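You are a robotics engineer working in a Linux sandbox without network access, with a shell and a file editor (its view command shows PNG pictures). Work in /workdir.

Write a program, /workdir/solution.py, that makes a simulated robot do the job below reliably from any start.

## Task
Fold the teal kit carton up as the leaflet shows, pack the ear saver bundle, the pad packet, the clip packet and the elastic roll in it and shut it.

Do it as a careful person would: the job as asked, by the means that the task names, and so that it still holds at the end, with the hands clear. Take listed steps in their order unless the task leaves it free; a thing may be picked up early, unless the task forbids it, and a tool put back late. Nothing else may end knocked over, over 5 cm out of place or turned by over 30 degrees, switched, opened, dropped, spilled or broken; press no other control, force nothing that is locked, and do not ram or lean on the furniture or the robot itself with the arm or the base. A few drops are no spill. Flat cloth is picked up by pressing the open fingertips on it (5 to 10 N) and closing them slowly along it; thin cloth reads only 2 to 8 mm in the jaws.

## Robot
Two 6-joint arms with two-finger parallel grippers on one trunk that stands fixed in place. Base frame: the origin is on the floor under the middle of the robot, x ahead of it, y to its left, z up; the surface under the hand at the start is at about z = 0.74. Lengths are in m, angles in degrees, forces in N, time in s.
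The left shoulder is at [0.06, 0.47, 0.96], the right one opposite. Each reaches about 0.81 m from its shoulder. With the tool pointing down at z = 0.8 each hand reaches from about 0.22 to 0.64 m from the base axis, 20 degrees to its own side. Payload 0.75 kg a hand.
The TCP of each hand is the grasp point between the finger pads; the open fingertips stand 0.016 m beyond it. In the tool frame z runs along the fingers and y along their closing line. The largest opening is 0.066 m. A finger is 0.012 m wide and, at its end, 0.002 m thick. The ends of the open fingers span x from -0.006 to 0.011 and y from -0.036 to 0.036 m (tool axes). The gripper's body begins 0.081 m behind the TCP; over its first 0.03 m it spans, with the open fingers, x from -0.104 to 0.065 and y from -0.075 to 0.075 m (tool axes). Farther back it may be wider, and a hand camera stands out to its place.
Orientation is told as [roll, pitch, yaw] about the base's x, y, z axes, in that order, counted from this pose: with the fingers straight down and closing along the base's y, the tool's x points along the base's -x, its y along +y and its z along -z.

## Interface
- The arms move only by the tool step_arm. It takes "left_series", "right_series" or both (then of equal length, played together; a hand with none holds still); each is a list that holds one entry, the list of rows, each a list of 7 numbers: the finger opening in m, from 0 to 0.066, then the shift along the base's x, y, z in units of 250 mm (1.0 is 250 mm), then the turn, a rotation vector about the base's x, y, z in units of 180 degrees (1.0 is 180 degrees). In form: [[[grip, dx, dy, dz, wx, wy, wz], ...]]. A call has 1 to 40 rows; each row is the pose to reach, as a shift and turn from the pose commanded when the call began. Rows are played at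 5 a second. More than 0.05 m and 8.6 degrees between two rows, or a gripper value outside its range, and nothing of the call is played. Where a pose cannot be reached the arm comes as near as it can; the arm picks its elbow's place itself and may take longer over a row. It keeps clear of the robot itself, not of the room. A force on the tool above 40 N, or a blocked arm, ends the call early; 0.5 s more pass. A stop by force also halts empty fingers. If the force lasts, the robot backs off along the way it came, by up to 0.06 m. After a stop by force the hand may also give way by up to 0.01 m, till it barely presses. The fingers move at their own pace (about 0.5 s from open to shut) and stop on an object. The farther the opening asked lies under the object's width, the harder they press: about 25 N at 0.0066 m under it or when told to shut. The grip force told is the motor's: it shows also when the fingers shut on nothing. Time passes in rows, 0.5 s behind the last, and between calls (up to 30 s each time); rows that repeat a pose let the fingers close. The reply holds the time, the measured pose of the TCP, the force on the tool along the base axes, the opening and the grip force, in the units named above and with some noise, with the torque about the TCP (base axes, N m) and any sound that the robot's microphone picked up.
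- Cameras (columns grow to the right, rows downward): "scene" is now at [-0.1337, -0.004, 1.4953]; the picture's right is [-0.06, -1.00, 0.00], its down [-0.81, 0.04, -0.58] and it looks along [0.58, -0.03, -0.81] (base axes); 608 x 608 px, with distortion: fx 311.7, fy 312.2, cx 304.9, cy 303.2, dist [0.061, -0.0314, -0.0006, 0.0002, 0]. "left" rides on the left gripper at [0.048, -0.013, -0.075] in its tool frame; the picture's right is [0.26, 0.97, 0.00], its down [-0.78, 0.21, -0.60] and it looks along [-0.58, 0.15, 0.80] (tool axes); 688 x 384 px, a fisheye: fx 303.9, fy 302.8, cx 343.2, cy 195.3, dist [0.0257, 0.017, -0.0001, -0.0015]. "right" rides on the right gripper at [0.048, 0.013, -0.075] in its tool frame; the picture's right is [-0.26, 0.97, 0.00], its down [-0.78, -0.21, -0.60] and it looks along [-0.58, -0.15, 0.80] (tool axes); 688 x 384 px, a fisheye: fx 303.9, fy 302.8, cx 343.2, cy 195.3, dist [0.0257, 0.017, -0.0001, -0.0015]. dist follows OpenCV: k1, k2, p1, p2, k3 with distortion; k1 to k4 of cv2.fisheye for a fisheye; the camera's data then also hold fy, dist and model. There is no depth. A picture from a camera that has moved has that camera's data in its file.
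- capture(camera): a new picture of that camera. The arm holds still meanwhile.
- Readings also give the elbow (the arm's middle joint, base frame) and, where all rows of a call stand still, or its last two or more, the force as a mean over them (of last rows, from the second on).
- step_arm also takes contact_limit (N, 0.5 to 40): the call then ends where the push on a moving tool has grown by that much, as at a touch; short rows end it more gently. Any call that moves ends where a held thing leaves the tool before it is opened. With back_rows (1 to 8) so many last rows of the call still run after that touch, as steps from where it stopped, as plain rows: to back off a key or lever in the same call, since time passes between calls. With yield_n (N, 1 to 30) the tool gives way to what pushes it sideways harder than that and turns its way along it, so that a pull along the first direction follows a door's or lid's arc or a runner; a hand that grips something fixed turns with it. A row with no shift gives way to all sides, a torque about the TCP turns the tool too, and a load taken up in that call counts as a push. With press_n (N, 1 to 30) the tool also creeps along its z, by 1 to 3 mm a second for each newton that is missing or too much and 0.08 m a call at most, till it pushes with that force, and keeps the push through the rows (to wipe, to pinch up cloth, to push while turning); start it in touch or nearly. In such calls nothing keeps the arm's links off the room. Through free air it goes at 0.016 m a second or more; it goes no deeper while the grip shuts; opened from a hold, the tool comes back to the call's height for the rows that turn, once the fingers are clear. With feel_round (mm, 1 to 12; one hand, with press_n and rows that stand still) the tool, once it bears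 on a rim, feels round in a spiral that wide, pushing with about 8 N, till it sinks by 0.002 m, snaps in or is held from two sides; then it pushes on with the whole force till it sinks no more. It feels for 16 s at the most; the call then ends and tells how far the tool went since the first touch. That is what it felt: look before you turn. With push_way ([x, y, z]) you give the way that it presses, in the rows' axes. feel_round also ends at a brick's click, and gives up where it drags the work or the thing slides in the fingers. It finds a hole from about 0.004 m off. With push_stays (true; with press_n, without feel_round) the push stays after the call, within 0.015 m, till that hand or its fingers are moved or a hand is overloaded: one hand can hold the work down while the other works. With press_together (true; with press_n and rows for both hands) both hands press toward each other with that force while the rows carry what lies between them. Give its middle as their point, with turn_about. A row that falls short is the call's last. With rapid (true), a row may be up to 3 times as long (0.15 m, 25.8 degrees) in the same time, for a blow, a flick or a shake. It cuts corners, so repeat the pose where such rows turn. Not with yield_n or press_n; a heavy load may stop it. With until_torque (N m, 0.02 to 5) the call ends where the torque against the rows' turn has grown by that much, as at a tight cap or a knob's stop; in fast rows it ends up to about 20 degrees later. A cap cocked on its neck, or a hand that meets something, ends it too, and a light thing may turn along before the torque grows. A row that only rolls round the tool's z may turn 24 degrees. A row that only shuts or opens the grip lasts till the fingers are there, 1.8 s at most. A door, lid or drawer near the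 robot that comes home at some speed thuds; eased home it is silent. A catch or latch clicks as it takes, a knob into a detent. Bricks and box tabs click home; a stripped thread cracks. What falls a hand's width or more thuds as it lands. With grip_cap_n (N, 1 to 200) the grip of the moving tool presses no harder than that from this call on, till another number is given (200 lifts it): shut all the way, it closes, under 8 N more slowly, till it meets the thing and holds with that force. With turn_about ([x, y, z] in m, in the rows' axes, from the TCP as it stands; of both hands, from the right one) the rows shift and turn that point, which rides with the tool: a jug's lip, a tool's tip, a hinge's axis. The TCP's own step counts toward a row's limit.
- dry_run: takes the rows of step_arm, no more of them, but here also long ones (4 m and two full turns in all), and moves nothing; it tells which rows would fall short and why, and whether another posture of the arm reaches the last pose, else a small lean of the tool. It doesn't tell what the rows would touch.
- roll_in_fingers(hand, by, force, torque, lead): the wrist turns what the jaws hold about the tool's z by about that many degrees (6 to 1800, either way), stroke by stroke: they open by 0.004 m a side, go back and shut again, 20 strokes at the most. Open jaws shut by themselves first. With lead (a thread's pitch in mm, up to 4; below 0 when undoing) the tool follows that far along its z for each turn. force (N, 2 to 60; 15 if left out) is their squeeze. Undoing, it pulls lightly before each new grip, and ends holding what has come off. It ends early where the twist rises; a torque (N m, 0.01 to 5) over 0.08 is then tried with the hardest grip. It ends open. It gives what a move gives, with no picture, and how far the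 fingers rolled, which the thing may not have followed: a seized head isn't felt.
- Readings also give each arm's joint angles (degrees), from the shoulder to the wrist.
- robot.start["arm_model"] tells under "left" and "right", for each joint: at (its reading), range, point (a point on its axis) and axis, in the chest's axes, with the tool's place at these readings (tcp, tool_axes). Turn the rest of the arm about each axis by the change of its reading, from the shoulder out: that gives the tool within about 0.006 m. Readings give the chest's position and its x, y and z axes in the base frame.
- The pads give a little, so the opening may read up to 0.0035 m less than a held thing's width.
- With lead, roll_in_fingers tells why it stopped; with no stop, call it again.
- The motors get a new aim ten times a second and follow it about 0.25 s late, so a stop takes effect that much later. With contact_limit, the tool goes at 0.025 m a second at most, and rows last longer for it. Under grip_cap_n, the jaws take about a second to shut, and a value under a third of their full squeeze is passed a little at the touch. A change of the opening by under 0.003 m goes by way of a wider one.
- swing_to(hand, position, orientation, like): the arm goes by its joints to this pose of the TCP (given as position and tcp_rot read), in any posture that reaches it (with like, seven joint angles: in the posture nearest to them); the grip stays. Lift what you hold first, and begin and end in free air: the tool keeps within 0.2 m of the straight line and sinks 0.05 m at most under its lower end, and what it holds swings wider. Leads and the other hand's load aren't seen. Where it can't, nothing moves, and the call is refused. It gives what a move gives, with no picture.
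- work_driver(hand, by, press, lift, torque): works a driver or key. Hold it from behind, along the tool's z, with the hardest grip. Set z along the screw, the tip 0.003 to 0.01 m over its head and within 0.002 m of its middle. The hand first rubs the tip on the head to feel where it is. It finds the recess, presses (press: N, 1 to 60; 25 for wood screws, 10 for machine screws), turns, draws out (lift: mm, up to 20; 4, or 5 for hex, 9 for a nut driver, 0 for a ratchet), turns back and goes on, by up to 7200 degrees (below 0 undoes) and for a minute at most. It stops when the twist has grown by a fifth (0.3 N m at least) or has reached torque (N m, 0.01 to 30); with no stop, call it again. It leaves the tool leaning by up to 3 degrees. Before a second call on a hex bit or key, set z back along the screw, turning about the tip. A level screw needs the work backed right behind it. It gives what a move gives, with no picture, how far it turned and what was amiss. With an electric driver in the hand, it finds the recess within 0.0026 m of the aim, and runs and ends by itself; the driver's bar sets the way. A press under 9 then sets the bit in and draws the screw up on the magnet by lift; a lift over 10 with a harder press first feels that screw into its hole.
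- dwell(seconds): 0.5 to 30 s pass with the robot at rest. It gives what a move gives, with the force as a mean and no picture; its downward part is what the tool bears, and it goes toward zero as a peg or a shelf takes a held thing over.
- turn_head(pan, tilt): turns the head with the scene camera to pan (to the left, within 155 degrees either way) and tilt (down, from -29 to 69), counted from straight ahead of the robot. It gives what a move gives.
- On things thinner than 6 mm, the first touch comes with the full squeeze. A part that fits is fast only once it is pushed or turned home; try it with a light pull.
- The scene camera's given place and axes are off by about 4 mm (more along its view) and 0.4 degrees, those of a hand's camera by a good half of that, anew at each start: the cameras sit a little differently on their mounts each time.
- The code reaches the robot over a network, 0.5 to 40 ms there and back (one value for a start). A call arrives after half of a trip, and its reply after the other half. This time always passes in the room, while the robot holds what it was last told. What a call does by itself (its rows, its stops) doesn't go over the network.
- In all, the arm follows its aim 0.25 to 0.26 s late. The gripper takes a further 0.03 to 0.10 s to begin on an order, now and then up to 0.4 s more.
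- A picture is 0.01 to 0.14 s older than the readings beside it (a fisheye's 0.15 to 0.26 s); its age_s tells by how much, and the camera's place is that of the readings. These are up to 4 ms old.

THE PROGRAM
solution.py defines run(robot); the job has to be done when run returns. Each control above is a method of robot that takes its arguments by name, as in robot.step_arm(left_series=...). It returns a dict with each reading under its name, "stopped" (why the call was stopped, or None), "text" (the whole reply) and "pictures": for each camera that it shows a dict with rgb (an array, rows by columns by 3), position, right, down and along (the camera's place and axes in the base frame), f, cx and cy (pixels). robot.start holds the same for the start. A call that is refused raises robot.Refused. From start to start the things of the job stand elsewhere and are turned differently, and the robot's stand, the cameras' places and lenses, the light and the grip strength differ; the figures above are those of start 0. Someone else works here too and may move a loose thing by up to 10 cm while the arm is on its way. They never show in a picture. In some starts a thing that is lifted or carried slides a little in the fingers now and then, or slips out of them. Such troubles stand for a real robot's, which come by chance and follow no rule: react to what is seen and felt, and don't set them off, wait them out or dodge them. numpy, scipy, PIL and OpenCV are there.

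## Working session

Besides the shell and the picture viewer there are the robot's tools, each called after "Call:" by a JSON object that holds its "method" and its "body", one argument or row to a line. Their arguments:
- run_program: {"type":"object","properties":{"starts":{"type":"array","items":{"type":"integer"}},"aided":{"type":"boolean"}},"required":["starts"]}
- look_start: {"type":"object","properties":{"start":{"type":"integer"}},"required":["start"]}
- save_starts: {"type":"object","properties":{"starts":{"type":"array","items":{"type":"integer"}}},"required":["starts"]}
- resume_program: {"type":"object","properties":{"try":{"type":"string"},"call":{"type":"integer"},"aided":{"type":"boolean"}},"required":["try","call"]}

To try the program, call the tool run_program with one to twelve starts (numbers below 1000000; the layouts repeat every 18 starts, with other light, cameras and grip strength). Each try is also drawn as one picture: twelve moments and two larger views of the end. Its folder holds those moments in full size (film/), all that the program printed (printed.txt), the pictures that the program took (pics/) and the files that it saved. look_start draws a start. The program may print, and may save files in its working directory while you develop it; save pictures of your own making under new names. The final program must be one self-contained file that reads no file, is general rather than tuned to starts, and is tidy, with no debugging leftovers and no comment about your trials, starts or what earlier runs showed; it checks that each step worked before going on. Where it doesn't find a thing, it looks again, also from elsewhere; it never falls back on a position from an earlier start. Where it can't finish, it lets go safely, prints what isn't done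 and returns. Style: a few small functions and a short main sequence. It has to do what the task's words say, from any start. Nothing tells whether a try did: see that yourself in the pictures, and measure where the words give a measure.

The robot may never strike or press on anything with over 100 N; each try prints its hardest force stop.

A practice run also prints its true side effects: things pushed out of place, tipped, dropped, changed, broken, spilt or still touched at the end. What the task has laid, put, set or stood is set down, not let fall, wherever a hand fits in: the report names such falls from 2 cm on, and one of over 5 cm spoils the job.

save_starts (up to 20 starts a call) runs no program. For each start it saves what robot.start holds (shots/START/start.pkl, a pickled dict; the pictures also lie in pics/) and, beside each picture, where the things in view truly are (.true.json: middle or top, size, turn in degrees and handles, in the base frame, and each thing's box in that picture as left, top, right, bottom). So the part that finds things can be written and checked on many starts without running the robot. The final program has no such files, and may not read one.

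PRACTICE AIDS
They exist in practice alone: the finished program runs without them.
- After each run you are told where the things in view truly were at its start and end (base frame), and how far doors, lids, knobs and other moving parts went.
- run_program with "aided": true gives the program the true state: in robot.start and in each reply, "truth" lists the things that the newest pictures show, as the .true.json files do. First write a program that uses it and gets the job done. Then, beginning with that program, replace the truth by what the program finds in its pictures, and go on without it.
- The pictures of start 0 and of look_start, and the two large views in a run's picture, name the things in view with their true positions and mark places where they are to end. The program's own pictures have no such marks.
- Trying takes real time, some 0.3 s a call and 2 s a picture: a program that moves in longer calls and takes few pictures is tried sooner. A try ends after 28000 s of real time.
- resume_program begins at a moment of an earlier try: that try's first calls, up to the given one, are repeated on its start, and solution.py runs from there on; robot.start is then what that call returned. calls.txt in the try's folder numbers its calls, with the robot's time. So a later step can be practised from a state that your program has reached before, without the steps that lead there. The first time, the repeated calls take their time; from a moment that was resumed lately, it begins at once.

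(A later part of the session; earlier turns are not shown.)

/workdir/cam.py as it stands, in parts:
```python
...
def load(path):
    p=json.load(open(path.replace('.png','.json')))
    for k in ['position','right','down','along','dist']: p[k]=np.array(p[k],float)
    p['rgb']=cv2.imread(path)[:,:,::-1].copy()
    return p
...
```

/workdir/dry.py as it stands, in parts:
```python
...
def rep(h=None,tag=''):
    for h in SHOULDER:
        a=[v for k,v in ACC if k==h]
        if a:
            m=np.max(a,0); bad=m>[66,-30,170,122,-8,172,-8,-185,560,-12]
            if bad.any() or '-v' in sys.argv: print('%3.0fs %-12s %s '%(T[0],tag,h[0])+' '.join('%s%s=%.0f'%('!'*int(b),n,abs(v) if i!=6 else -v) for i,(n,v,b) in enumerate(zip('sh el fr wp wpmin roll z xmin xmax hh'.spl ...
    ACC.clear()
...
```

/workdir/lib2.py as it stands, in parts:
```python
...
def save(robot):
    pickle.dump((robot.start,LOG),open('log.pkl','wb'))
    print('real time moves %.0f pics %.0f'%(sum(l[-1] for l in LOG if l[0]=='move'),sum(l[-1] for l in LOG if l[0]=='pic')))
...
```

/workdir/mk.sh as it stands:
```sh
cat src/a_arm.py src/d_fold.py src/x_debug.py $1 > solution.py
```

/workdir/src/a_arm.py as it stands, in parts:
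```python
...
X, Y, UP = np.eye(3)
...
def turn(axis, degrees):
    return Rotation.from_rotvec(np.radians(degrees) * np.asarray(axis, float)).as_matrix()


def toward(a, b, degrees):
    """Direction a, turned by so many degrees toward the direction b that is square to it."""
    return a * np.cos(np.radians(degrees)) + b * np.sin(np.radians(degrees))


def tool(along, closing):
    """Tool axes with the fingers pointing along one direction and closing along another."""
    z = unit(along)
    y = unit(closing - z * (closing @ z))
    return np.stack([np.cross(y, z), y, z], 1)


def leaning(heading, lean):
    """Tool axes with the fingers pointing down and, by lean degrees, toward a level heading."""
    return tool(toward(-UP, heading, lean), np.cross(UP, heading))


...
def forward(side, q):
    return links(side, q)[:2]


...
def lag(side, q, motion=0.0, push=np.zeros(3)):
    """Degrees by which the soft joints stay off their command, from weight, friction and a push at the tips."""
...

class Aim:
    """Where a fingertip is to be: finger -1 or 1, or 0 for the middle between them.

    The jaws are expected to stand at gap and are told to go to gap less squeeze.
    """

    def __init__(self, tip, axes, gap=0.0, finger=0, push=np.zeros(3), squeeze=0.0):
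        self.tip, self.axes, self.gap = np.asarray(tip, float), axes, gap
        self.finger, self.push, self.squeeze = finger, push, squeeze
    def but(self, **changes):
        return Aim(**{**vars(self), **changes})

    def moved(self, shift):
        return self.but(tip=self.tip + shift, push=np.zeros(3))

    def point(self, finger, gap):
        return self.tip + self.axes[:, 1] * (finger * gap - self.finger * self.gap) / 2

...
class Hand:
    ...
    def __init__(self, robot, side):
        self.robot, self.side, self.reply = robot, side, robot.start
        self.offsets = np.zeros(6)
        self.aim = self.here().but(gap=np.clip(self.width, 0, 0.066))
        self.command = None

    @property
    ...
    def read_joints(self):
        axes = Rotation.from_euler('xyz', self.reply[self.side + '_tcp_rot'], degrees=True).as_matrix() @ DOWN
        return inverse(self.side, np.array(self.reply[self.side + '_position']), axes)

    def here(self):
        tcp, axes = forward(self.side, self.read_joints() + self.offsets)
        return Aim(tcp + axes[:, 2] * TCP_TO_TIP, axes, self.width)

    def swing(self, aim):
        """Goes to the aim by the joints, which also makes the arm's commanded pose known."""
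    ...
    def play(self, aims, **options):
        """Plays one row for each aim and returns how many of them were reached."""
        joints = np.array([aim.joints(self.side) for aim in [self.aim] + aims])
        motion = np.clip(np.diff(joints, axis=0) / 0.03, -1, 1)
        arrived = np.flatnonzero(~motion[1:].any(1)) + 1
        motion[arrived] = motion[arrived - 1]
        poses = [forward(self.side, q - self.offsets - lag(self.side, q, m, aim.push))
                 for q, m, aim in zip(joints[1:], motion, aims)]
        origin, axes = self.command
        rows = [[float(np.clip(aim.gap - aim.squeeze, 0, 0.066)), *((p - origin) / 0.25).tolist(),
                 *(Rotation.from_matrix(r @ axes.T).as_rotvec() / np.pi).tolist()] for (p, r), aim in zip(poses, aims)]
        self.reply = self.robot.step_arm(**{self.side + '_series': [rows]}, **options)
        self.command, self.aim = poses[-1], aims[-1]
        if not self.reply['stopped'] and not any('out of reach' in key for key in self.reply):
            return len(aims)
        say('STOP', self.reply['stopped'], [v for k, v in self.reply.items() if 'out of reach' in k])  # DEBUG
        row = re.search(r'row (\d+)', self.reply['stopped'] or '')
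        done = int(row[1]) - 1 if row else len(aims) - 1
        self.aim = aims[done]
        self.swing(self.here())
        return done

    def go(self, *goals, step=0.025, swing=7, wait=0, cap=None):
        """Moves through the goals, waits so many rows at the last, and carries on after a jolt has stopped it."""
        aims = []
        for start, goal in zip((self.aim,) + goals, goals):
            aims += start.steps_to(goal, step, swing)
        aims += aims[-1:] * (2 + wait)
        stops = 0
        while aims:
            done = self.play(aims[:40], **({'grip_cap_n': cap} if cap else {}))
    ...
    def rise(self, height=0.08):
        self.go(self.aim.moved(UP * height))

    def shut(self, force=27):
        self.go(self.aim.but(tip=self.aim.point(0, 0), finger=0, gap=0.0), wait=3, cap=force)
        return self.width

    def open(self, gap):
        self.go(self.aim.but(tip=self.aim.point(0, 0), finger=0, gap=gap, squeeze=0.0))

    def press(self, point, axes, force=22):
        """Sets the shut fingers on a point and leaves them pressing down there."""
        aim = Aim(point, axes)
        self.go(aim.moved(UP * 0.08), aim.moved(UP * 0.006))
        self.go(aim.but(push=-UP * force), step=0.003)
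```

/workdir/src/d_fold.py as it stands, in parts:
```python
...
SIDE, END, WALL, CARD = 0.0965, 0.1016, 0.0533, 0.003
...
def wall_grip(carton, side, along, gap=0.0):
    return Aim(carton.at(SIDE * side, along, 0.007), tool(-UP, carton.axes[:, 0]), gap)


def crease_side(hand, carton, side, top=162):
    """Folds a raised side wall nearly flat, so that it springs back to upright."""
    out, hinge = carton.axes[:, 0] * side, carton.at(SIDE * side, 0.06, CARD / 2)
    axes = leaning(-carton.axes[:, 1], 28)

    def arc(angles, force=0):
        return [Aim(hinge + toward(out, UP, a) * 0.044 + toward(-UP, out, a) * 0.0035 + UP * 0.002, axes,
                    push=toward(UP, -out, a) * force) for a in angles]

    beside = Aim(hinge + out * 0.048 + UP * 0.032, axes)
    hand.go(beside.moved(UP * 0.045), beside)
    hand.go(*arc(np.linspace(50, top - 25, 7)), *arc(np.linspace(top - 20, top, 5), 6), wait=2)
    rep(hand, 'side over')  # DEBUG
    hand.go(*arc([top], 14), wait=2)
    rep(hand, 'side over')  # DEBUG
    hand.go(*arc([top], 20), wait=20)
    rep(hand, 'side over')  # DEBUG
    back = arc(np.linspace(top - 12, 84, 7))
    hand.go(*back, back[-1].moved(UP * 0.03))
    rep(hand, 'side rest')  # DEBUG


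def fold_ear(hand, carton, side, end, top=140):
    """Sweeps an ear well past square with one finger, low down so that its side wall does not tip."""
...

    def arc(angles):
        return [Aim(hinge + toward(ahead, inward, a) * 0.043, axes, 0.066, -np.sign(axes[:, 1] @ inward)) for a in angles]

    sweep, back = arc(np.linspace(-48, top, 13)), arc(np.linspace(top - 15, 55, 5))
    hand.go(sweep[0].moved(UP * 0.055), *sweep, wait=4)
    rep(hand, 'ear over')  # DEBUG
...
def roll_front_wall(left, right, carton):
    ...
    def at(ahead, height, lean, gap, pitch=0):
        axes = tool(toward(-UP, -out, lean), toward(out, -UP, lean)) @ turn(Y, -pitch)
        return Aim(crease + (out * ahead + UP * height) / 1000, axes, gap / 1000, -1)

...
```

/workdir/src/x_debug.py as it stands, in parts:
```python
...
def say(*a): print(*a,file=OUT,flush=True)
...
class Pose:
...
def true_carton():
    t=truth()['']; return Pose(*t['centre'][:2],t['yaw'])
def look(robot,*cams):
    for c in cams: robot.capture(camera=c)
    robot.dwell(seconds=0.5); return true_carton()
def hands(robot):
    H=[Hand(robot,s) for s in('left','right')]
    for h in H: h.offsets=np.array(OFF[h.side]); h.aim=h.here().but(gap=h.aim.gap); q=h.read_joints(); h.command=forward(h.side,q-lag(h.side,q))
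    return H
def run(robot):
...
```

Call:
{"method": "resume_program", "body": {
  "try": "031_start7",
  "call": 56,
  "aided": true
}}

```text
start 7: the program ran to its end; ended at 169 s after 20 calls; force stops 1, the hardest at 49 N; side effects: kit box is still touched; picture: runs/032_start7/film.png
truly, at the start (base frame, m): teal kit carton middle [0.392, -0.112, 0.741], turned 157.0 degrees; ear saver bundle middle [0.268, 0.258, 0.75], turned 41.0 degrees; teal kit carton inside top [0.392, -0.113, 0.743], turned 157.0 degrees; pad packet middle [0.545, 0.148, 0.751], turned -6.0 degrees; clip packet middle [0.456, 0.219, 0.751], turned -101.0 degrees; elastic roll middle [0.308, 0.144, 0.75], turned 180.0 degrees; teal kit carton right side middle [0.279, -0.064, 0.741], turned to 0.0 degrees (shut 90.0, open 0.0); teal kit carton right front ear middle [0.329, 0.054, 0.741], turned to -0.0 degrees (shut 90.0, open 0.0); shield visor middle [0.499, 0.49, 0.82], turned -93.0 degrees; wide pad middle [0.245, 0.38, 0.749], turned -85.0 degrees; teal kit carton front wall middle [0.442, 0.006, 0.741], turned to -0.0 degrees (shut 90.0, open 0.0); chin guard middle [0.391, 0.49, 0.747], turned -88.0 degrees; teal kit carton right back ear middle [0.229, -0.182, 0.741], turned to 0.0 degrees (shut 90.0, open 0.0); teal kit carton wall top middle [0.454, 0.034, 0.741], turned to -0.0 degrees (shut 90.0, open 0.0); wide pad middle [0.245, 0.45, 0.749], turned -88.0 degrees; teal kit carton inner wall middle [0.465, 0.061, 0.741], turned to 0.0 degrees (shut 90.0, open 0.0)
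truly, at the end (base frame, m): teal kit carton middle [0.44, -0.13, 0.741], turned -175.0 degrees; ear saver bundle middle [0.268, 0.258, 0.75], turned 41.0 degrees; teal kit carton inside top [0.44, -0.132, 0.743], turned -175.0 degrees; pad packet middle [0.545, 0.148, 0.751], turned -6.0 degrees; clip packet middle [0.456, 0.219, 0.751], turned -101.0 degrees; elastic roll middle [0.308, 0.144, 0.75], turned 180.0 degrees; teal kit carton right front ear middle [0.31, -0.014, 0.757], turned to -0.0 degrees (shut 90.0, open 0.0); teal kit carton right side middle [0.322, -0.141, 0.757], turned to 36.3 degrees (shut 90.0, open 0.0); teal kit carton front wall middle [0.427, -0.002, 0.742], turned to 0.0 degrees (shut 90.0, open 0.0); teal kit carton wall top middle [0.425, 0.027, 0.742], turned to 0.0 degrees (shut 90.0, open 0.0); teal kit carton right back ear middle [0.334, -0.268, 0.757], turned to 0.0 degrees (shut 90.0, open 0.0); teal kit carton inner wall middle [0.422, 0.057, 0.742], turned to -0.0 degrees (shut 90.0, open 0.0); teal kit carton left side middle [0.535, -0.121, 0.768], turned to 91.3 degrees (shut 90.0, open 0.0); teal kit carton left front ear middle [0.541, 0.002, 0.768], turned to -36.3 degrees (shut 90.0, open 0.0); teal kit carton back wall middle [0.452, -0.258, 0.742], turned to 0.0 degrees (shut 90.0, open 0.0); teal kit carton right lid wing middle [0.351, -0.395, 0.742], turned to 0.3 degrees (shut 90.0, open 0.0)
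truly, parts that move: teal kit carton right side turns from 90 (shut) to 0 (open) degrees: 0 at the start, 0 to 88.2 on the way, 36.3 at the end; teal kit carton right front ear turns from 90 (shut) to 0 (open) degrees: -0 at the start, -0 to -0 on the way, -0 at the end; teal kit carton front wall turns from 90 (shut) to 0 (open) degrees: -0 at the start, -0 to 0.5 on the way, 0 at the end; teal kit carton right back ear turns from 90 (shut) to 0 (open) degrees: 0 at the start, 0 to 0.1 on the way, 0 at the end; teal kit carton wall top turns from 90 (shut) to 0 (open) degrees: -0 at the start, -0.1 to -0 on the way, 0 at the end; teal kit carton inner wall turns from 90 (shut) to 0 (open) degrees: 0 at the start, -0.1 to 0 on the way, -0 at the end; teal kit carton back wall turns from 90 (shut) to 0 (open) degrees: -0 at the start, -0.1 to 0.2 on the way, 0 at the end; teal kit carton lid turns from 90 (shut) to 0 (open) degrees: 0 at the start, -0.2 to 0.1 on the way, 0.1 at the end
```

```bash
cd /workdir; cat $(ls -d runs/*|tail -1)/out.txt
```

```text
5 hold l e-0,-0,3 F4,-7,17 g0.0/22 ls=49 rs=48 C351,-138,741/180/0
7 side over r e10,1,9 F11,2,8 g0.0/23 lbe=-19 ls=143 lfe=-19 C350,-137,741/179/0
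8 side over r e7,0,8 F16,3,10 g0.0/23 lbe=-27 ls=146 lfe=-27 C349,-137,741/179/0
9 side over r e-1,-0,0 F13,4,10 g0.0/23 lbe=-71 ls=159 lfe=-72 C346,-137,741/178/0
10 side rest r e-1,2,0 F3,2,-1 g0.0/23 lbe=-36 ls=92 lfe=-37 
STOP stopped in row 6 (right hand): the force on the tool passed its limit at 49 N (the readings are from after the stop); the commanded pose is now the measured one []
14 side over r e-3,-3,-3 F-5,-2,-0 g0.0/23 rs=22 C435,-127,741/186/0
15 side over r e-2,-3,-3 F-4,-1,6 g0.0/22 C437,-128,741/186/0
16 side over r e1,-5,-4 F-3,-1,4 g0.0/22 C440,-130,742/185/0
17 side rest r e1,0,-0 F2,3,-2 g0.0/22 rs=36 C440,-130,741/185/0
20  r e1,0,-0 F2,3,-2 g0.0/22 
```

```bash
cd /workdir && python3 - <<'E'
s=open('src/d_fold.py').read()
s=s.replace("""    beside = Aim(hinge + out * 0.048 + UP * 0.032, axes)
    hand.go(beside.moved(UP * 0.045), beside)
    hand.go(*arc(np.linspace(50, top - 25, 7)), *arc(np.linspace(top - 20, top, 5), 6), wait=2)
    rep(hand, 'side over')  # DEBUG
    hand.go(*arc([top], 14), wait=2)
    rep(hand, 'side over')  # DEBUG
    hand.go(*arc([top], 20), wait=20)
""","""    beside = Aim(hinge + out * 0.06 + UP * 0.028, axes)
    hand.go(beside.moved(UP * 0.045), beside, *arc(np.linspace(45, top - 25, 7)), *arc(np.linspace(top - 20, top, 5), 8))
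    hand.go(*arc([top], 20), wait=20)
""")
s=s.replace("""def crease_side(""","""def let_go_of_wall(hand, side):
    \"\"\"Opens outward, so that the wall can spring back without pushing the carton off.\"\"\"
    hand.go(hand.aim.but(tip=hand.aim.point(-side, 0.016), finger=-side, gap=0.056, squeeze=0.0))
    hand.rise(0.07)


def crease_side(""")
s=s.replace("""    def arc(angles):
        return [Aim(hinge + toward(ahead, inward, a) * 0.043, axes, 0.066, -np.sign(axes[:, 1] @ inward)) for a in angles]

    sweep, back = arc(np.linspace(-48, top, 13))""","""    def arc(angles):
        return [Aim(hinge + toward(ahead, inward, a) * np.interp(a, [-75, 0], [0.035, 0.043]), axes, 0.066,
                    -np.sign(axes[:, 1] @ inward)) for a in angles]

    sweep, back = arc(np.linspace(-75, top, 15))""")
open('src/d_fold.py','w').write(s)
E
cat > m2.py <<'E'
def main(robot):
    left,right=hands(robot)
    c=look(robot,'scene')
    g=wall_grip(c,-1,0.0,0.056); g=g.moved(-c.axes[:,0]*0.02)
    right.go(g.moved(UP*0.06),g); right.go(g.but(tip=g.point(1,0.056),finger=1,gap=0.003,squeeze=0.003),wait=4,cap=27); rep(right,'grip')
    right.go(wall_grip(Pose(0.378,-0.13,180),-1,0).moved(-UP*0.002),step=0.012,swing=3); rep(right); let_go_of_wall(right,-1); rep(right,'moved')
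    right.go(Aim(c.at(0,0.08,0.1),leaning(Y,25)))
    c=look(robot,'scene')
    left.press(c.at(0,-0.055,0.005),leaning(c.axes[:,1],27)); rep(left,'hold')
    for side in (-1,1): crease_side(right,true_carton(),side)
    for side in (1,-1): fold_ear(right,true_carton(),side,1)
    left.rise(); c=look(robot,'left'); left.go(left.aim.moved(Y*0.08)); right.press(c.at(0,0.04,0.005),leaning(-c.axes[:,1],28))
    for side in (-1,1): fold_ear(left,true_carton(),side,-1)
    right.rise(); left.go(Aim([0.33,0.15,0.86],leaning(-Y,35))); c=look(robot,'scene','right'); rep(right)
E
sh mk.sh m2.py; python3 dry.py .378 -.13 180
```

```text
  6s grip         r sh=54 el=58 fr=0 wp=73 wpmin=61 roll=52 z=93 xmin=432 !xmax=570 hh=1000
 10s moved        r sh=55 el=58 fr=0 wp=74 wpmin=65 roll=52 z=91 xmin=438 !xmax=570 hh=1000
 30s side over    r sh=46 el=77 fr=45 wp=56 wpmin=37 roll=100 z=66 xmin=359 !xmax=609 hh=26
time 95
```

Call:
{"method": "resume_program", "body": {
  "try": "031_start7",
  "call": 56,
  "aided": true
}}

```text
start 7: the program ran to its end; ended at 222 s after 39 calls; force stops 1, the hardest at 40 N; side effects: none; picture: runs/033_start7/film.png
truly, at the start (base frame, m): teal kit carton middle [0.392, -0.112, 0.741], turned 157.0 degrees; ear saver bundle middle [0.268, 0.258, 0.75], turned 41.0 degrees; teal kit carton inside top [0.392, -0.113, 0.743], turned 157.0 degrees; pad packet middle [0.545, 0.148, 0.751], turned -6.0 degrees; clip packet middle [0.456, 0.219, 0.751], turned -101.0 degrees; elastic roll middle [0.308, 0.144, 0.75], turned 180.0 degrees; teal kit carton right side middle [0.279, -0.064, 0.741], turned to 0.0 degrees (shut 90.0, open 0.0); teal kit carton right front ear middle [0.329, 0.054, 0.741], turned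 to -0.0 degrees (shut 90.0, open 0.0); shield visor middle [0.499, 0.49, 0.82], turned -93.0 degrees; wide pad middle [0.245, 0.38, 0.749], turned -85.0 degrees; teal kit carton front wall middle [0.442, 0.006, 0.741], turned to -0.0 degrees (shut 90.0, open 0.0); chin guard middle [0.391, 0.49, 0.747], turned -88.0 degrees; teal kit carton right back ear middle [0.229, -0.182, 0.741], turned to 0.0 degrees (shut 90.0, open 0.0); teal kit carton wall top middle [0.454, 0.034, 0.741], turned to -0.0 degrees (shut 90.0, open 0.0); wide pad middle [0.245, 0.45, 0.749], turned -88.0 degrees; teal kit carton inner wall middle [0.465, 0.061, 0.741], turned to 0.0 degrees (shut 90.0, open 0.0)
truly, at the end (base frame, m): teal kit carton middle [0.373, -0.12, 0.742], turned -176.0 degrees; ear saver bundle middle [0.268, 0.258, 0.75], turned 41.0 degrees; teal kit carton inside top [0.374, -0.122, 0.743], turned -176.0 degrees; pad packet middle [0.545, 0.148, 0.751], turned -6.0 degrees; clip packet middle [0.456, 0.219, 0.751], turned -101.0 degrees; elastic roll middle [0.308, 0.144, 0.75], turned 180.0 degrees; teal kit carton left back ear middle [0.453, -0.228, 0.769], turned to 60.2 degrees (shut 90.0, open 0.0); teal kit carton right back ear middle [0.31, -0.233, 0.77], turned to 69.7 degrees (shut 90.0, open 0.0); teal kit carton left side middle [0.471, -0.114, 0.768], turned to 88.2 degrees (shut 90.0, open 0.0); teal kit carton back wall middle [0.382, -0.248, 0.742], turned to -0.0 degrees (shut 90.0, open 0.0); teal kit carton right side middle [0.275, -0.127, 0.768], turned to 85.5 degrees (shut 90.0, open 0.0); teal kit carton inner wall middle [0.361, 0.067, 0.742], turned to -0.1 degrees (shut 90.0, open 0.0); teal kit carton front wall middle [0.365,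 0.008, 0.742], turned to 0.1 degrees (shut 90.0, open 0.0); teal kit carton wall top middle [0.363, 0.037, 0.742], turned to -0.1 degrees (shut 90.0, open 0.0); teal kit carton left front ear middle [0.481, 0.008, 0.767], turned to -37.8 degrees (shut 90.0, open 0.0); teal kit carton right front ear middle [0.25, -0.006, 0.767], turned to -34.9 degrees (shut 90.0, open 0.0)
truly, parts that move: teal kit carton right side turns from 90 (shut) to 0 (open) degrees: 0 at the start, 0 to 157.8 on the way, 85.5 at the end; teal kit carton right front ear turns from 90 (shut) to 0 (open) degrees: -0 at the start, -68 to -0 on the way, -34.9 at the end; teal kit carton front wall turns from 90 (shut) to 0 (open) degrees: -0 at the start, -0 to 0.4 on the way, 0.1 at the end; teal kit carton right back ear turns from 90 (shut) to 0 (open) degrees: 0 at the start, -67.9 to 131.1 on the way, 69.7 at the end; teal kit carton wall top turns from 90 (shut) to 0 (open) degrees: -0 at the start, -0.1 to -0 on the way, -0.1 at the end; teal kit carton inner wall turns from 90 (shut) to 0 (open) degrees: 0 at the start, -0.1 to 0 on the way, -0.1 at the end; teal kit carton left side turns from 90 (shut) to 0 (open) degrees: 49.1 at the start, 49.1 to 159.4 on the way, 88.2 at the end; teal kit carton left back ear turns from 90 (shut) to 0 (open) degrees: 0.1 at the start, -70.5 to 113.2 on the way, 60.2 at the end
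```

```bash
cd /workdir; cat $(ls -d runs/*|tail -1)/out.txt
```

```text
4 grip r e3,2,3 F8,7,-0 g1.9/29 ls=88 rs=48 C347,-137,741/180/0
5  r e-0,3,6 F-1,2,2 g1.9/29 C378,-128,742/180/0
7 moved r e1,1,1 F9,6,-0 g56.4/0 ls=50 C370,-128,742/181/0
12 hold l e-0,0,3 F14,-20,18 g0.0/23 C370,-128,741/181/0
14 side over r e0,-1,1 F14,4,11 g0.0/15 lbe=-70 ls=159 lfe=-73 C367,-128,741/180/0
15 side rest r e-1,2,0 F2,0,-1 g0.0/14 lbe=-37 ls=92 lfe=-38 C367,-128,741/179/0
STOP stopped in row 28 (right hand): the force on the tool passed its limit at 40 N (the readings are from after the stop); the commanded pose is now the measured one []
19 side over r e3,0,1 F-5,3,12 g0.0/14 rbe=-68 rs=158 rfe=-68 C375,-129,741/180/0
20 side rest r e0,-0,-0 F-4,-2,-2 g0.0/14 rbe=-35 rs=92 rfe=-35 C375,-129,741/181/0
21 ear over r e1,-1,1 F-2,-2,-1 g66.0/0 rbe=131 rs=86 C374,-127,741/179/0
22 ear rest r e1,1,-0 F3,1,-3 g66.0/0 rbe=70 C373,-127,741/179/0
23 ear over r e-1,-0,-0 F-8,-2,0 g66.0/0 lbe=113 ls=88 C378,-118,741/184/0
24 ear rest r e-0,1,-1 F4,1,-3 g66.0/0 lbe=60 
31 ear over l e13,-17,45 F-4,5,0 g65.8/0 C378,-117,741/184/0
32 ear rest l e12,-20,42 F8,-8,-1 g65.8/0 
33 ear over l e12,-18,41 F-4,5,-0 g65.8/0 
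34 ear rest l e13,-21,40 F6,-8,-0 g65.8/0 
39  r e0,-1,-1 F-1,-1,-4 g0.0/23 C373,-120,742/184/0
```

```bash
cd /workdir && python3 - <<'E'
s=open('src/a_arm.py').read()
s=s.replace("""        self.aim = aims[done]
        self.swing(self.here())
        return done
""","""        self.aim = aims[done]
        self.swing(self.here())
        if self.reply['stopped']:
            self.other.resume()
        return done

    def resume(self):
        \"\"\"Takes up the aim again, which a stop of either arm cancels.\"\"\"
        aim = self.aim
        self.swing(self.here())
        self.go(aim)
""")
s=s.replace("        self.command = None\n","        self.command = self.other = None\n")
open('src/a_arm.py','w').write(s)
s=open('src/x_debug.py').read()
s=s.replace("q=h.read_joints(); h.command=forward(h.side,q-lag(h.side,q))\n    return H","h.swing(h.here())\n    H[0].other,H[1].other=H[1],H[0]\n    return H")
open('src/x_debug.py','w').write(s)
E
cat > m2.py <<'E'
def main(robot):
    left,right=hands(robot)
    c=look(robot,'scene')
    right.go(Aim(c.at(0,0.04,0.005),leaning(-c.axes[:,1],28),push=-UP*22))
    for side in (-1,1): fold_ear(left,true_carton(),side,-1)
    right.rise(); left.go(Aim([0.33,0.15,0.86],leaning(-Y,35))); c=look(robot,'scene','right'); rep(right)
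    roll_front_wall(left,right,c); look(robot,'scene','right','left'); rep(left)
E
sh mk.sh m2.py; python3 dry.py .378 -.12 184; sed -n '84,90p' runs/033_start7/calls.txt | cut -c1-150
```

```text
time 71
84 195.1 s step_arm
85 197.7 s step_arm
86 199.6 s step_arm
87 205.8 s step_arm
88 208.3 s step_arm
89 214.6 s step_arm
90 217.2 s step_arm
```

Call:
{"method": "resume_program", "body": {
  "try": "033_start7",
  "call": 86,
  "aided": true
}}

```text
start 7: the program crashed; ended at 272 s after 42 calls; force stops 2, the hardest at 40 N; side effects: kit box is still touched; kit box inner is still touched; picture: runs/034_start7/film.png
truly, at the start (base frame, m): teal kit carton middle [0.392, -0.112, 0.741], turned 157.0 degrees; ear saver bundle middle [0.268, 0.258, 0.75], turned 41.0 degrees; teal kit carton inside top [0.392, -0.113, 0.743], turned 157.0 degrees; pad packet middle [0.545, 0.148, 0.751], turned -6.0 degrees; clip packet middle [0.456, 0.219, 0.751], turned -101.0 degrees; elastic roll middle [0.308, 0.144, 0.75], turned 180.0 degrees; teal kit carton right side middle [0.279, -0.064, 0.741], turned to 0.0 degrees (shut 90.0, open 0.0); teal kit carton right front ear middle [0.329, 0.054, 0.741], turned to -0.0 degrees (shut 90.0, open 0.0); shield visor middle [0.499, 0.49, 0.82], turned -93.0 degrees; wide pad middle [0.245, 0.38, 0.749], turned -85.0 degrees; teal kit carton front wall middle [0.442, 0.006, 0.741], turned to -0.0 degrees (shut 90.0, open 0.0); chin guard middle [0.391, 0.49, 0.747], turned -88.0 degrees; teal kit carton right back ear middle [0.229, -0.182, 0.741], turned to 0.0 degrees (shut 90.0, open 0.0); teal kit carton wall top middle [0.454, 0.034, 0.741], turned to -0.0 degrees (shut 90.0, open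 0.0); wide pad middle [0.245, 0.45, 0.749], turned -88.0 degrees; teal kit carton inner wall middle [0.465, 0.061, 0.741], turned to 0.0 degrees (shut 90.0, open 0.0)
truly, at the end (base frame, m): teal kit carton middle [0.374, -0.134, 0.741], turned -177.0 degrees; ear saver bundle middle [0.268, 0.258, 0.75], turned 41.0 degrees; teal kit carton inside top [0.374, -0.136, 0.743], turned -177.0 degrees; pad packet middle [0.545, 0.148, 0.751], turned -6.0 degrees; clip packet middle [0.456, 0.219, 0.751], turned -101.0 degrees; elastic roll middle [0.308, 0.144, 0.75], turned 180.0 degrees; teal kit carton wall top middle [0.369, -0.034, 0.794], turned to 96.9 degrees (shut 90.0, open 0.0); teal kit carton front wall middle [0.369, -0.032, 0.768], turned to 87.7 degrees (shut 90.0, open 0.0); teal kit carton inner wall middle [0.371, -0.061, 0.782], turned to 21.4 degrees (shut 90.0, open 0.0); teal kit carton right front ear middle [0.302, -0.039, 0.768], turned to 89.9 degrees (shut 90.0, open 0.0); teal kit carton left front ear middle [0.436, -0.033, 0.768], turned to 89.9 degrees (shut 90.0, open 0.0); teal kit carton back wall middle [0.381, -0.262, 0.742], turned to 0.0 degrees (shut 90.0, open 0.0); teal kit carton right back ear middle [0.311, -0.246, 0.768], turned to 69.5 degrees (shut 90.0, open 0.0); teal kit carton left side middle [0.471, -0.129, 0.768], turned to 89.9 degrees (shut 90.0, open 0.0); teal kit carton right side middle [0.278, -0.139, 0.768], turned to 89.9 degrees (shut 90.0, open 0.0); teal kit carton left back ear middle [0.451, -0.243, 0.768], turned to 59.8 degrees (shut 90.0, open 0.0)
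truly, parts that move: teal kit carton right side turns from 90 (shut) to 0 (open) degrees: 0 at the start, 0 to 157.8 on the way, 89.9 at the end; teal kit carton right front ear turns from 90 (shut) to 0 (open) degrees: -0 at the start, -68 to 139.5 on the way, 89.9 at the end; teal kit carton front wall turns from 90 (shut) to 0 (open) degrees: -0 at the start, -0.1 to 93.5 on the way, 87.7 at the end; teal kit carton right back ear turns from 90 (shut) to 0 (open) degrees: 0 at the start, -67.9 to 131.1 on the way, 69.5 at the end; teal kit carton wall top turns from 90 (shut) to 0 (open) degrees: -0 at the start, -0.1 to 96.9 on the way, 96.9 at the end; teal kit carton inner wall turns from 90 (shut) to 0 (open) degrees: 0 at the start, -0.1 to 21.4 on the way, 21.4 at the end; teal kit carton left side turns from 90 (shut) to 0 (open) degrees: 49.1 at the start, 49.1 to 159.4 on the way, 89.9 at the end; teal kit carton left back ear turns from 90 (shut) to 0 (open) degrees: 0.1 at the start, -70.5 to 113.2 on the way, 59.8 at the end
Traceback (most recent call last):
  File "solution.py", line 379, in run
    try: main(Spy(robot))
         ~~~~^^^^^^^^^^^^
  File "solution.py", line 388, in main
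    roll_front_wall(left,right,c); look(robot,'scene','right','left'); rep(left)
    ~~~~~~~~~~~~~~~^^^^^^^^^^^^^^
  File "solution.py", line 335, in roll_front_wall
    left.rise()
    ~~~~~~~~~^^
  File "solution.py", line 205, in rise
    self.go(self.aim.moved(UP * height))
    ~~~~~~~^^^^^^^^^^^^^^^^^^^^^^^^^^^^^
  File "solution.py", line 196, in go
    done = self.play(aims[:40], **({'grip_cap_n': cap} if cap else {}))
  File "solution.py", line 169, in play
    self.reply = self.robot.step_arm(**{self.side + '_series': [rows]}, **options)
                 ~~~~~~~~~~~~~~~~~~~^^^^^^^^^^^^^^^^^^^^^^^^^^^^^^^^^^^^^^^^^^^^^^
  File "solution.py", line 348, in f
    r=getattr(s.r,n)(**k); LOG.append((n,k,r))
Refused: row 1 steps farther than a row can; nothing moved
```

```bash
cd /workdir; cat $(ls -d runs/*|tail -1)/out.txt
```

```text
6 ear over l e1,1,1 F1,0,-0 g65.8/0 lfe=142 rbe=70 lbe=60 ls=79 rs=86 rfe=-35 C378,-117,741/184/0
7 ear rest l e-1,-1,-0 F-3,1,-2 g65.8/0 lfe=76 
8 ear over l e1,1,-0 F-6,9,-0 g65.8/0 rfe=140 rs=83 
9 ear rest l e-1,-1,-1 F3,-4,-1 g65.8/0 rfe=74 
14  r e-0,-1,0 F1,-1,-2 g0.0/23 C373,-121,741/184/0
18 under l e3,6,-3 F-3,8,-2 g0.0/22 C373,-123,758/182/7
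23 hold r e-1,-1,0 F6,4,18 g0.0/23 iw=2 wt=3 fw=6 rs=90 C372,-127,741/183/0
24 (85, 48) l e0,3,-4 F-0,3,-2 g0.0/23 iw=12 wt=12 fw=17 rs=88 
25 (60, 55) l e2,3,-2 F-0,5,1 g0.0/23 wt=38 fw=18 
26 (8, 78) l e2,1,2 F-3,7,2 g39.6/0 iw=8 wt=30 fw=68 rfe=85 lfe=84 rs=81 C372,-128,741/183/0
27 (-28, 66) l e2,1,3 F-4,7,4 g39.4/0 wt=45 iw=11 fw=94 rfe=115 lfe=109 
29 (-36, 54) l e5,-0,11 F-5,11,6 g42.0/0 wt=61 iw=14 lfe=113 ls=81 C373,-128,741/183/0
STOP stopped in row 7 (left hand): the force on the tool passed its limit at 40 N (the readings are from after the stop); the commanded pose is now the measured one []
32 (-35, 40) l e6,-7,24 F-1,8,17 g37.7/0 wt=64 iw=18 rfe=112 lfe=112 ls=83 rs=83 C373,-129,741/183/0
33 (-25, 31) l e7,-10,30 F5,-13,15 g27.4/2 wt=75 iw=16 fw=90 rfe=107 lfe=107 ls=86 rs=86 
35 (-15, 29) l e7,-10,31 F0,-0,15 g18.2/2 wt=81 iw=11 fw=87 rfe=92 lfe=93 
36 (-8, 29) l e7,-11,31 F5,-11,17 g11.3/4 wt=83 rfe=90 lfe=90 ls=88 rs=88 
37 pinch l e7,-11,31 F2,-5,16 g0.0/21 wt=80 iw=5 fw=90 
STOP None ["row 1 (row 1: the arm can't take that pose from this posture; short by 0.0 m and 3.0 degrees)"]
```

```bash
cd /workdir; python3 - <<'E'
import pickle,numpy as np
np.set_printoptions(precision=3,suppress=True,linewidth=150)
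s,L=pickle.load(open('runs/034_start7/log.pkl','rb'))
for i,(n,k,r) in enumerate(L,1):
    if i>=36:
        print(i,n,r['stopped'],r['left_joint angles'],r['left_position'],r['left_width'],[ (a,b) for a,b in r.items() if 'reach' in a])
        for kk,v in k.items():
            if 'series' in kk: print(kk,len(v[0]),np.array(v[0])[[0,-1]])
            else: print(kk,v)
E
```

```text
36 step_arm None [65.0, 50.5, 0.0, 59.0, -17.9, 60.8, 76.0] [0.3573, -0.0408, 0.8159] 0.0113 []
left_series 3 [[ 0.01   0.009  0.011  0.042 -0.005 -0.003  0.001]
 [ 0.01  -0.001  0.014 -0.001  0.     0.    -0.   ]]
37 step_arm None [65.0, 50.4, 0.0, 59.1, -17.9, 60.7, 76.0] [0.3573, -0.041, 0.8161] 0.0 []
left_series 6 [[0. 0. 0. 0. 0. 0. 0.]
 [0. 0. 0. 0. 0. 0. 0.]]
grip_cap_n 27Traceback (most recent call last):
  File "<stdin>", line 6, in <module>
KeyError: 'left_joint angles'
```

```bash
cd /workdir; ls runs/034_start7/pics | grep png; python3 - <<'E'
from PIL import Image
import glob
f=sorted(glob.glob('/workdir/runs/034_start7/pics/*_right.png'))[-3:]
im=Image.new('RGB',(688*2,384*2))
for i,p in enumerate(f): im.paste(Image.open(p),(688*(i%2),384*(i//2)))
im.paste(Image.open('/workdir/runs/034_start7/film.png').crop((640,610,1280,990)),(688,384))
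im.save('/workdir/pics/a.png')
E
```

```text
117_scene.png
128_scene.png
129_right.png
146_right.png
153_right.png
157_right.png
```

View /workdir/pics/a.png

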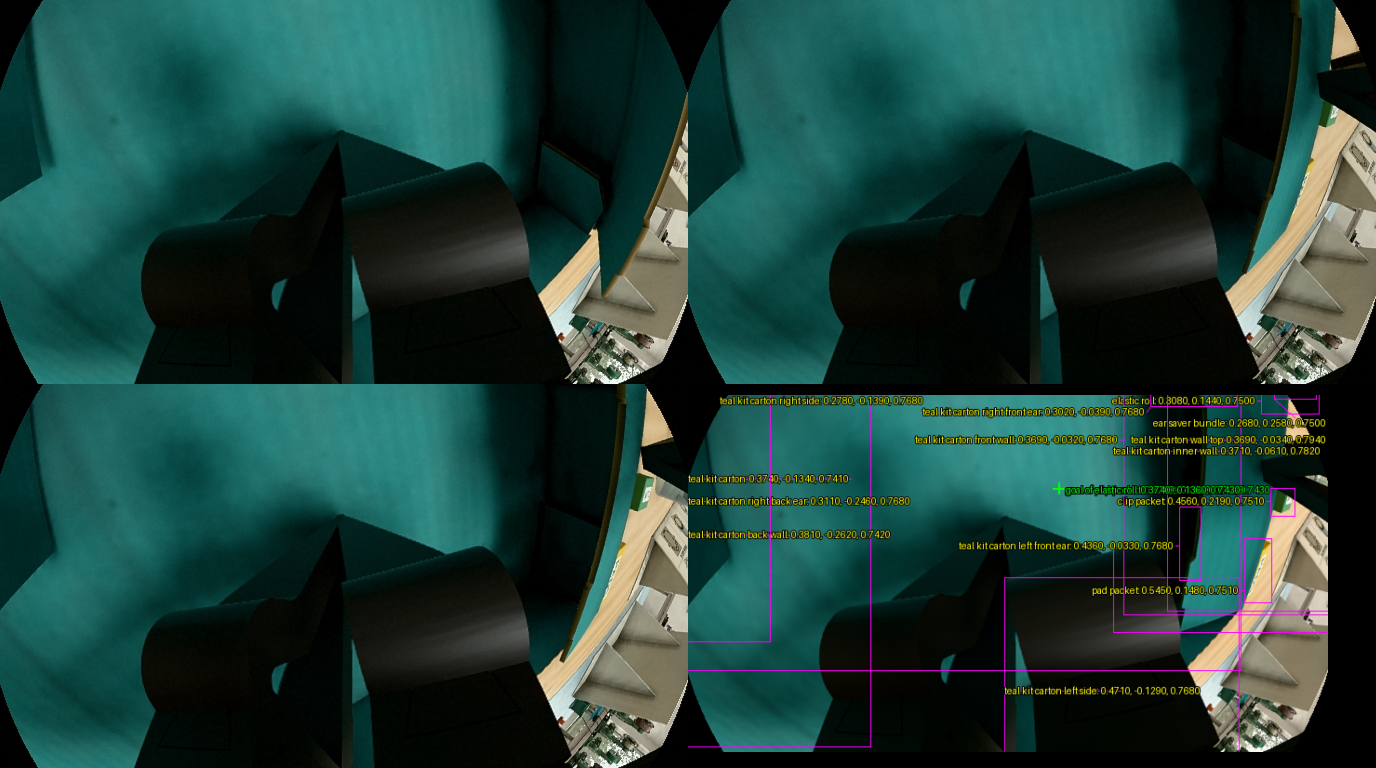

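```bash
cd /workdir; python3 - <<'E'
import pickle,numpy as np
np.set_printoptions(precision=3,suppress=True,linewidth=150)
s,L=pickle.load(open('runs/034_start7/log.pkl','rb'))
for i,(n,k,r) in enumerate(L,1):
    if i>=39:
        print(i,n,r['stopped'],r['left_joint angles'],r['left_position'],r['left_width'],r['left_contact_force'],[ (a,b) for a,b in r.items() if 'reach' in a])
        for kk,v in k.items():
            if 'series' in kk: print(kk,len(v[0]),np.array(v[0])[[0,-1]])
            else: print(kk,v)
print(L[-1][2]['text'][:900])
E
```

```text
39 step_arm None [64.9, 50.3, 0.0, 59.2, -18.2, 60.6, 76.0] [0.3596, -0.0403, 0.8175] 0.0396 [6.3, -12.4, 3.7] [('left hand out of reach, approached as far as the arm can', "row 1 (row 1: the arm can't take that pose from this posture; short by 0.0 m and 3.0 degrees)")]
left_series 3 [[0.04 0.   0.   0.   0.   0.   0.  ]
 [0.04 0.   0.   0.   0.   0.   0.  ]]
40 swing_to None [64.9, 50.3, 0.0, 59.0, -18.2, 60.9, 76.0] [0.3597, -0.0399, 0.8182] 0.0398 [-6.5, 13.0, -0.9] []
hand left
position [0.3621939724441177, -0.0455458837843538, 0.8369234934310265]
orientation [-6.536383841190562, -19.55931601452681, 5.0498687041742025]
41 step_arm None [64.7, 51.3, 0.0, 59.1, -18.0, 60.7, 76.0] [0.3595, -0.0367, 0.8071] 0.0408 [2.5, 0.4, 15.5] []
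left_series 2 [[ 0.04  -0.033  0.036 -0.129  0.019  0.011 -0.001]
 [ 0.04  -0.05   0.054 -0.195  0.028  0.017 -0.001]]
clock: 272.4
left_position: [0.3595, -0.0367, 0.8071]
left_tcp_rot: [-3.5, -18.3, 4.3]
left_contact_force: [2.5, 0.4, 15.5]
left_moment: [-0.09, 0.02, 0.15]
left_width: 0.0408
left_grip_force: 2.4
left_joint angles: [64.7, 51.3, 0.0, 59.1, -18.0, 60.7, 76.0]
left_elbow: [0.1761, 0.2251, 1.1011]
right_position: [0.3819, -0.1729, 0.7612]
right_tcp_rot: [29.3, 1.1, 0.8]
right_contact_force: [0.4, -0.2, 1.2]
right_moment: [0.06, 0.09, 0.02]
right_width: 0.0
right_grip_force: 23.0
right_joint angles: [31.4, 32.4, 0.0, 112.7, 54.5, 31.9, -15.7]
right_elbow: [0.24, -0.36, 1.181]
left joints allow a turn about the tool's z of: [250.0, -100.0]
chest position: [-0.0003, -0.0002, 0.96]
chest axes: [[1.0, 0.0, 0.0001], [0.0, 1.0, 0.0], [-0.0001, 0.0, 1.0]]
head pan, tilt: [-5.6, 61.5]
stops so far: 2, the hardest at 40 N
```

```bash
cd /workdir && grep -rhao "out of reach[^)]*)" runs/*/out.txt runs/*/printed.txt | sort | uniq | head -8; python3 - <<'E'
s=open('src/a_arm.py').read()
a=s.index("        origin, axes = self.command\n"); b=s.index("    def resume")
s=s[:a]+'''        rows, (origin, axes) = [], self.command
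        for aim, pose in zip(aims, poses):
            self.command = place, turned = within_a_row(self.command, pose)
            rows.append([float(np.clip(aim.gap - aim.squeeze, 0, 0.066)), *((place - origin) / 0.25).tolist(),
                         *(Rotation.from_matrix(turned @ axes.T).as_rotvec() / np.pi).tolist()])
        self.reply = self.robot.step_arm(**{self.side + '_series': [rows]}, **options)
        stop = self.reply['stopped']
        short = any('out of reach' in key and f'{len(rows)} (' in text for key, text in self.reply.items())
        if any('out of reach' in k for k in self.reply): say('SHORT', len(rows), [v for k, v in self.reply.items() if 'out of reach' in k])  # DEBUG
        if not stop and not short:
            self.aim = aims[-1]
            return len(aims)
        say('STOP', len(rows), stop and stop[:80])  # DEBUG
        row = re.search(r'row (\\d+)', stop or '')
        done = int(row[1]) - 1 if row else len(aims) - 1
        self.aim = aims[done]
        self.swing(self.here())
        if stop:
            self.other.resume()
        return done

'''+s[b:]
s=s.replace('''class Aim:''','''def within_a_row(start, goal):
    """The pose nearest to goal that one row may reach from start."""
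    shift, spin = goal[0] - start[0], Rotation.from_matrix(goal[1] @ start[1].T).as_rotvec()
    return (start[0] + shift / max(1, np.linalg.norm(shift) / 0.048),
            Rotation.from_rotvec(spin / max(1, np.linalg.norm(spin) / 0.14)).as_matrix() @ start[1])


class Aim:''')
open('src/a_arm.py','w').write(s)
E
cat > m2.py <<'E'
def main(robot):
    left,right=hands(robot)
    carton=c=look(robot,'right')
    out, crease = -carton.axes[:, 1], carton.at(0.01, -END, 0)
    right.go(right.aim.but(push=-UP*25)); rep(right)
    def at(ahead, height, lean, gap, pitch=0, down=0, inward=0):
        axes = tool(toward(-UP, -out, lean), toward(out, -UP, lean)) @ turn(Y, -pitch)
        return Aim(crease + (out * ahead + UP * height) / 1000, axes, gap / 1000, -1, push=-UP*down-out*inward)
    for ks in ([(96, 30, 45, 0), (85, 48, 45, 0),(60, 55, 45, 0),(32, 70, 45, 20), (8, 78, 45, 50),(-10, 75, 45, 62), (-28, 66, 42, 66, 5)], [(-40, 56, 35, 66, 10, 6)], [(-42, 44, 22, 60, 15, 10)], [(-36, 30, 10, 48, 15, 10)], [(-26, 20, 0, 32, 15, 8)], [(-16, 16, 0, 18, 15, 5)], [(-8, 15, 0, 8, 15, 4)]):
        left.go(*[at(*k) for k in ks], step=0.008, swing=4, cap=27)
        rep(left, str(ks[-1][:2]))
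    left.shut()
    rep(left, 'pinch'); left.robot.capture(camera='right')
    left.open(0.04)
    left.rise()
    rep(left, 'free')
E
sh mk.sh m2.py; python3 dry.py .372 -.127 183
```

```text
out of reach, approached as far as the arm can row 1 (row 1: joint 2 at its end (1 is at the shoulder)
out of reach, approached as far as the arm can row 1 (row 1: the arm can't take that pose from this posture; short by 0.0 m and 4.0 degrees)
out of reach, approached as far as the arm can row 1 (row 1: the arm would meet the robot's body; short by 0.004 m and 0.0 degrees)
out of reach, approached as far as the arm can row 1 (row 1: the arm would meet the robot's body; short by 0.004 m and 1.0 degrees)
out of reach, approached as far as the arm can row 1 (row 1: the arm would meet the robot's body; short by 0.01 m and 1.0 degrees)
out of reach, approached as far as the arm can row 1 (row 1: the arm would meet the robot's body; short by 0.012 m and 3.0 degrees)
out of reach, approached as far as the arm can row 14 (row 14: the arm would meet the robot's body; short by 0.018 m and 8.0 degrees)
out of reach, approached as far as the arm can row 17 (row 17: joint 2 at its end (1 is at the shoulder)
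time 29
```

Call:
{"method": "resume_program", "body": {
  "try": "034_start7",
  "call": 109,
  "aided": true
}}

```text
start 7: the program ran to its end; ended at 273 s after 16 calls; force stops 0; side effects: kit box is still touched; picture: runs/035_start7/film.png
truly, at the start (base frame, m): teal kit carton middle [0.392, -0.112, 0.741], turned 157.0 degrees; ear saver bundle middle [0.268, 0.258, 0.75], turned 41.0 degrees; teal kit carton inside top [0.392, -0.113, 0.743], turned 157.0 degrees; pad packet middle [0.545, 0.148, 0.751], turned -6.0 degrees; clip packet middle [0.456, 0.219, 0.751], turned -101.0 degrees; elastic roll middle [0.308, 0.144, 0.75], turned 180.0 degrees; teal kit carton right side middle [0.279, -0.064, 0.741], turned to 0.0 degrees (shut 90.0, open 0.0); teal kit carton right front ear middle [0.329, 0.054, 0.741], turned to -0.0 degrees (shut 90.0, open 0.0); shield visor middle [0.499, 0.49, 0.82], turned -93.0 degrees; wide pad middle [0.245, 0.38, 0.749], turned -85.0 degrees; teal kit carton front wall middle [0.442, 0.006, 0.741], turned to -0.0 degrees (shut 90.0, open 0.0); chin guard middle [0.391, 0.49, 0.747], turned -88.0 degrees; teal kit carton right back ear middle [0.229, -0.182, 0.741], turned to 0.0 degrees (shut 90.0, open 0.0); teal kit carton wall top middle [0.454, 0.034, 0.741], turned to -0.0 degrees (shut 90.0, open 0.0); wide pad middle [0.245, 0.45, 0.749], turned -88.0 degrees; teal kit carton inner wall middle [0.465, 0.061, 0.741], turned to 0.0 degrees (shut 90.0, open 0.0)
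truly, at the end (base frame, m): teal kit carton middle [0.373, -0.128, 0.741], turned -178.0 degrees; ear saver bundle middle [0.268, 0.258, 0.75], turned 41.0 degrees; teal kit carton inside top [0.373, -0.13, 0.743], turned -178.0 degrees; pad packet middle [0.545, 0.148, 0.751], turned -6.0 degrees; clip packet middle [0.456, 0.219, 0.751], turned -101.0 degrees; elastic roll middle [0.308, 0.144, 0.75], turned 180.0 degrees; teal kit carton inner wall middle [0.368, -0.02, 0.798], turned to 55.2 degrees (shut 90.0, open 0.0); teal kit carton wall top middle [0.367, 0.006, 0.786], turned to 54.8 degrees (shut 90.0, open 0.0); teal kit carton back wall middle [0.378, -0.256, 0.741], turned to 0.1 degrees (shut 90.0, open 0.0); teal kit carton front wall middle [0.368, -0.01, 0.762], turned to 50.9 degrees (shut 90.0, open 0.0); teal kit carton right back ear middle [0.308, -0.239, 0.768], turned to 69.6 degrees (shut 90.0, open 0.0); teal kit carton right front ear middle [0.302, -0.031, 0.768], turned to 87.3 degrees (shut 90.0, open 0.0); teal kit carton left side middle [0.469, -0.125, 0.768], turned to 90.0 degrees (shut 90.0, open 0.0); teal kit carton right side middle [0.276, -0.132, 0.768], turned to 90.0 degrees (shut 90.0, open 0.0); teal kit carton left front ear middle [0.436, -0.026, 0.768], turned to 87.3 degrees (shut 90.0, open 0.0); teal kit carton lid middle [0.382, -0.379, 0.742], turned to -0.1 degrees (shut 90.0, open 0.0)
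truly, parts that move: teal kit carton right side turns from 90 (shut) to 0 (open) degrees: 0 at the start, 0 to 90.1 on the way, 90 at the end; teal kit carton right front ear turns from 90 (shut) to 0 (open) degrees: -0 at the start, -34.9 to 139.5 on the way, 87.3 at the end; teal kit carton front wall turns from 90 (shut) to 0 (open) degrees: -0 at the start, -0.1 to 89.3 on the way, 50.9 at the end; teal kit carton right back ear turns from 90 (shut) to 0 (open) degrees: 0 at the start, 0 to 69.8 on the way, 69.6 at the end; teal kit carton wall top turns from 90 (shut) to 0 (open) degrees: -0 at the start, -0.1 to 97 on the way, 54.8 at the end; teal kit carton inner wall turns from 90 (shut) to 0 (open) degrees: 0 at the start, -0.1 to 99.8 on the way, 55.2 at the end; teal kit carton back wall turns from 90 (shut) to 0 (open) degrees: 0.1 at the start, -0.6 to 1 on the way, 0.1 at the end; teal kit carton left back ear turns from 90 (shut) to 0 (open) degrees: 60.3 at the start, 60 to 60.3 on the way, 60 at the end
```

```bash
cd /workdir; cat $(ls -d runs/*|tail -1)/out.txt
```

```text
5  r e0,-0,0 F7,6,14 g0.0/23 iw=2 wt=3 fw=6 rbe=70 rs=90 ls=80 rfe=74 lfe=76 C373,-128,741/183/0
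6 (-28, 66) l e2,-2,7 F-0,2,2 g66.0/2 wt=62 iw=11 fw=84 rfe=92 lfe=95 rs=82 C373,-130,741/182/0
7 (-40, 56) l e1,3,-3 F-2,4,3 g66.0/1 wt=90 fw=87 rfe=90 lfe=89 ls=89 rs=89 
8 (-42, 44) l e-3,5,-9 F1,-3,2 g60.7/2 wt=97 iw=32 
9 (-36, 30) l e-5,4,-11 F-3,6,0 g48.2/2 iw=53 
10 (-26, 20) l e-5,0,-6 F-0,-5,2 g32.6/2 iw=63 fw=89 C373,-129,741/182/0
11 (-16, 16) l e-5,-3,-1 F-1,-0,-0 g20.9/15 iw=78 wt=86 C373,-128,741/182/0
12 (-8, 15) l e-5,-3,1 F-4,-0,3 g15.1/20 iw=97 wt=74 
13 pinch l e-5,-3,1 F-3,1,3 g14.2/18 iw=100 
16 free l e-0,-1,-2 F10,-21,1 g40.3/0 iw=55 wt=55 fw=51 rfe=87 lfe=87 
```

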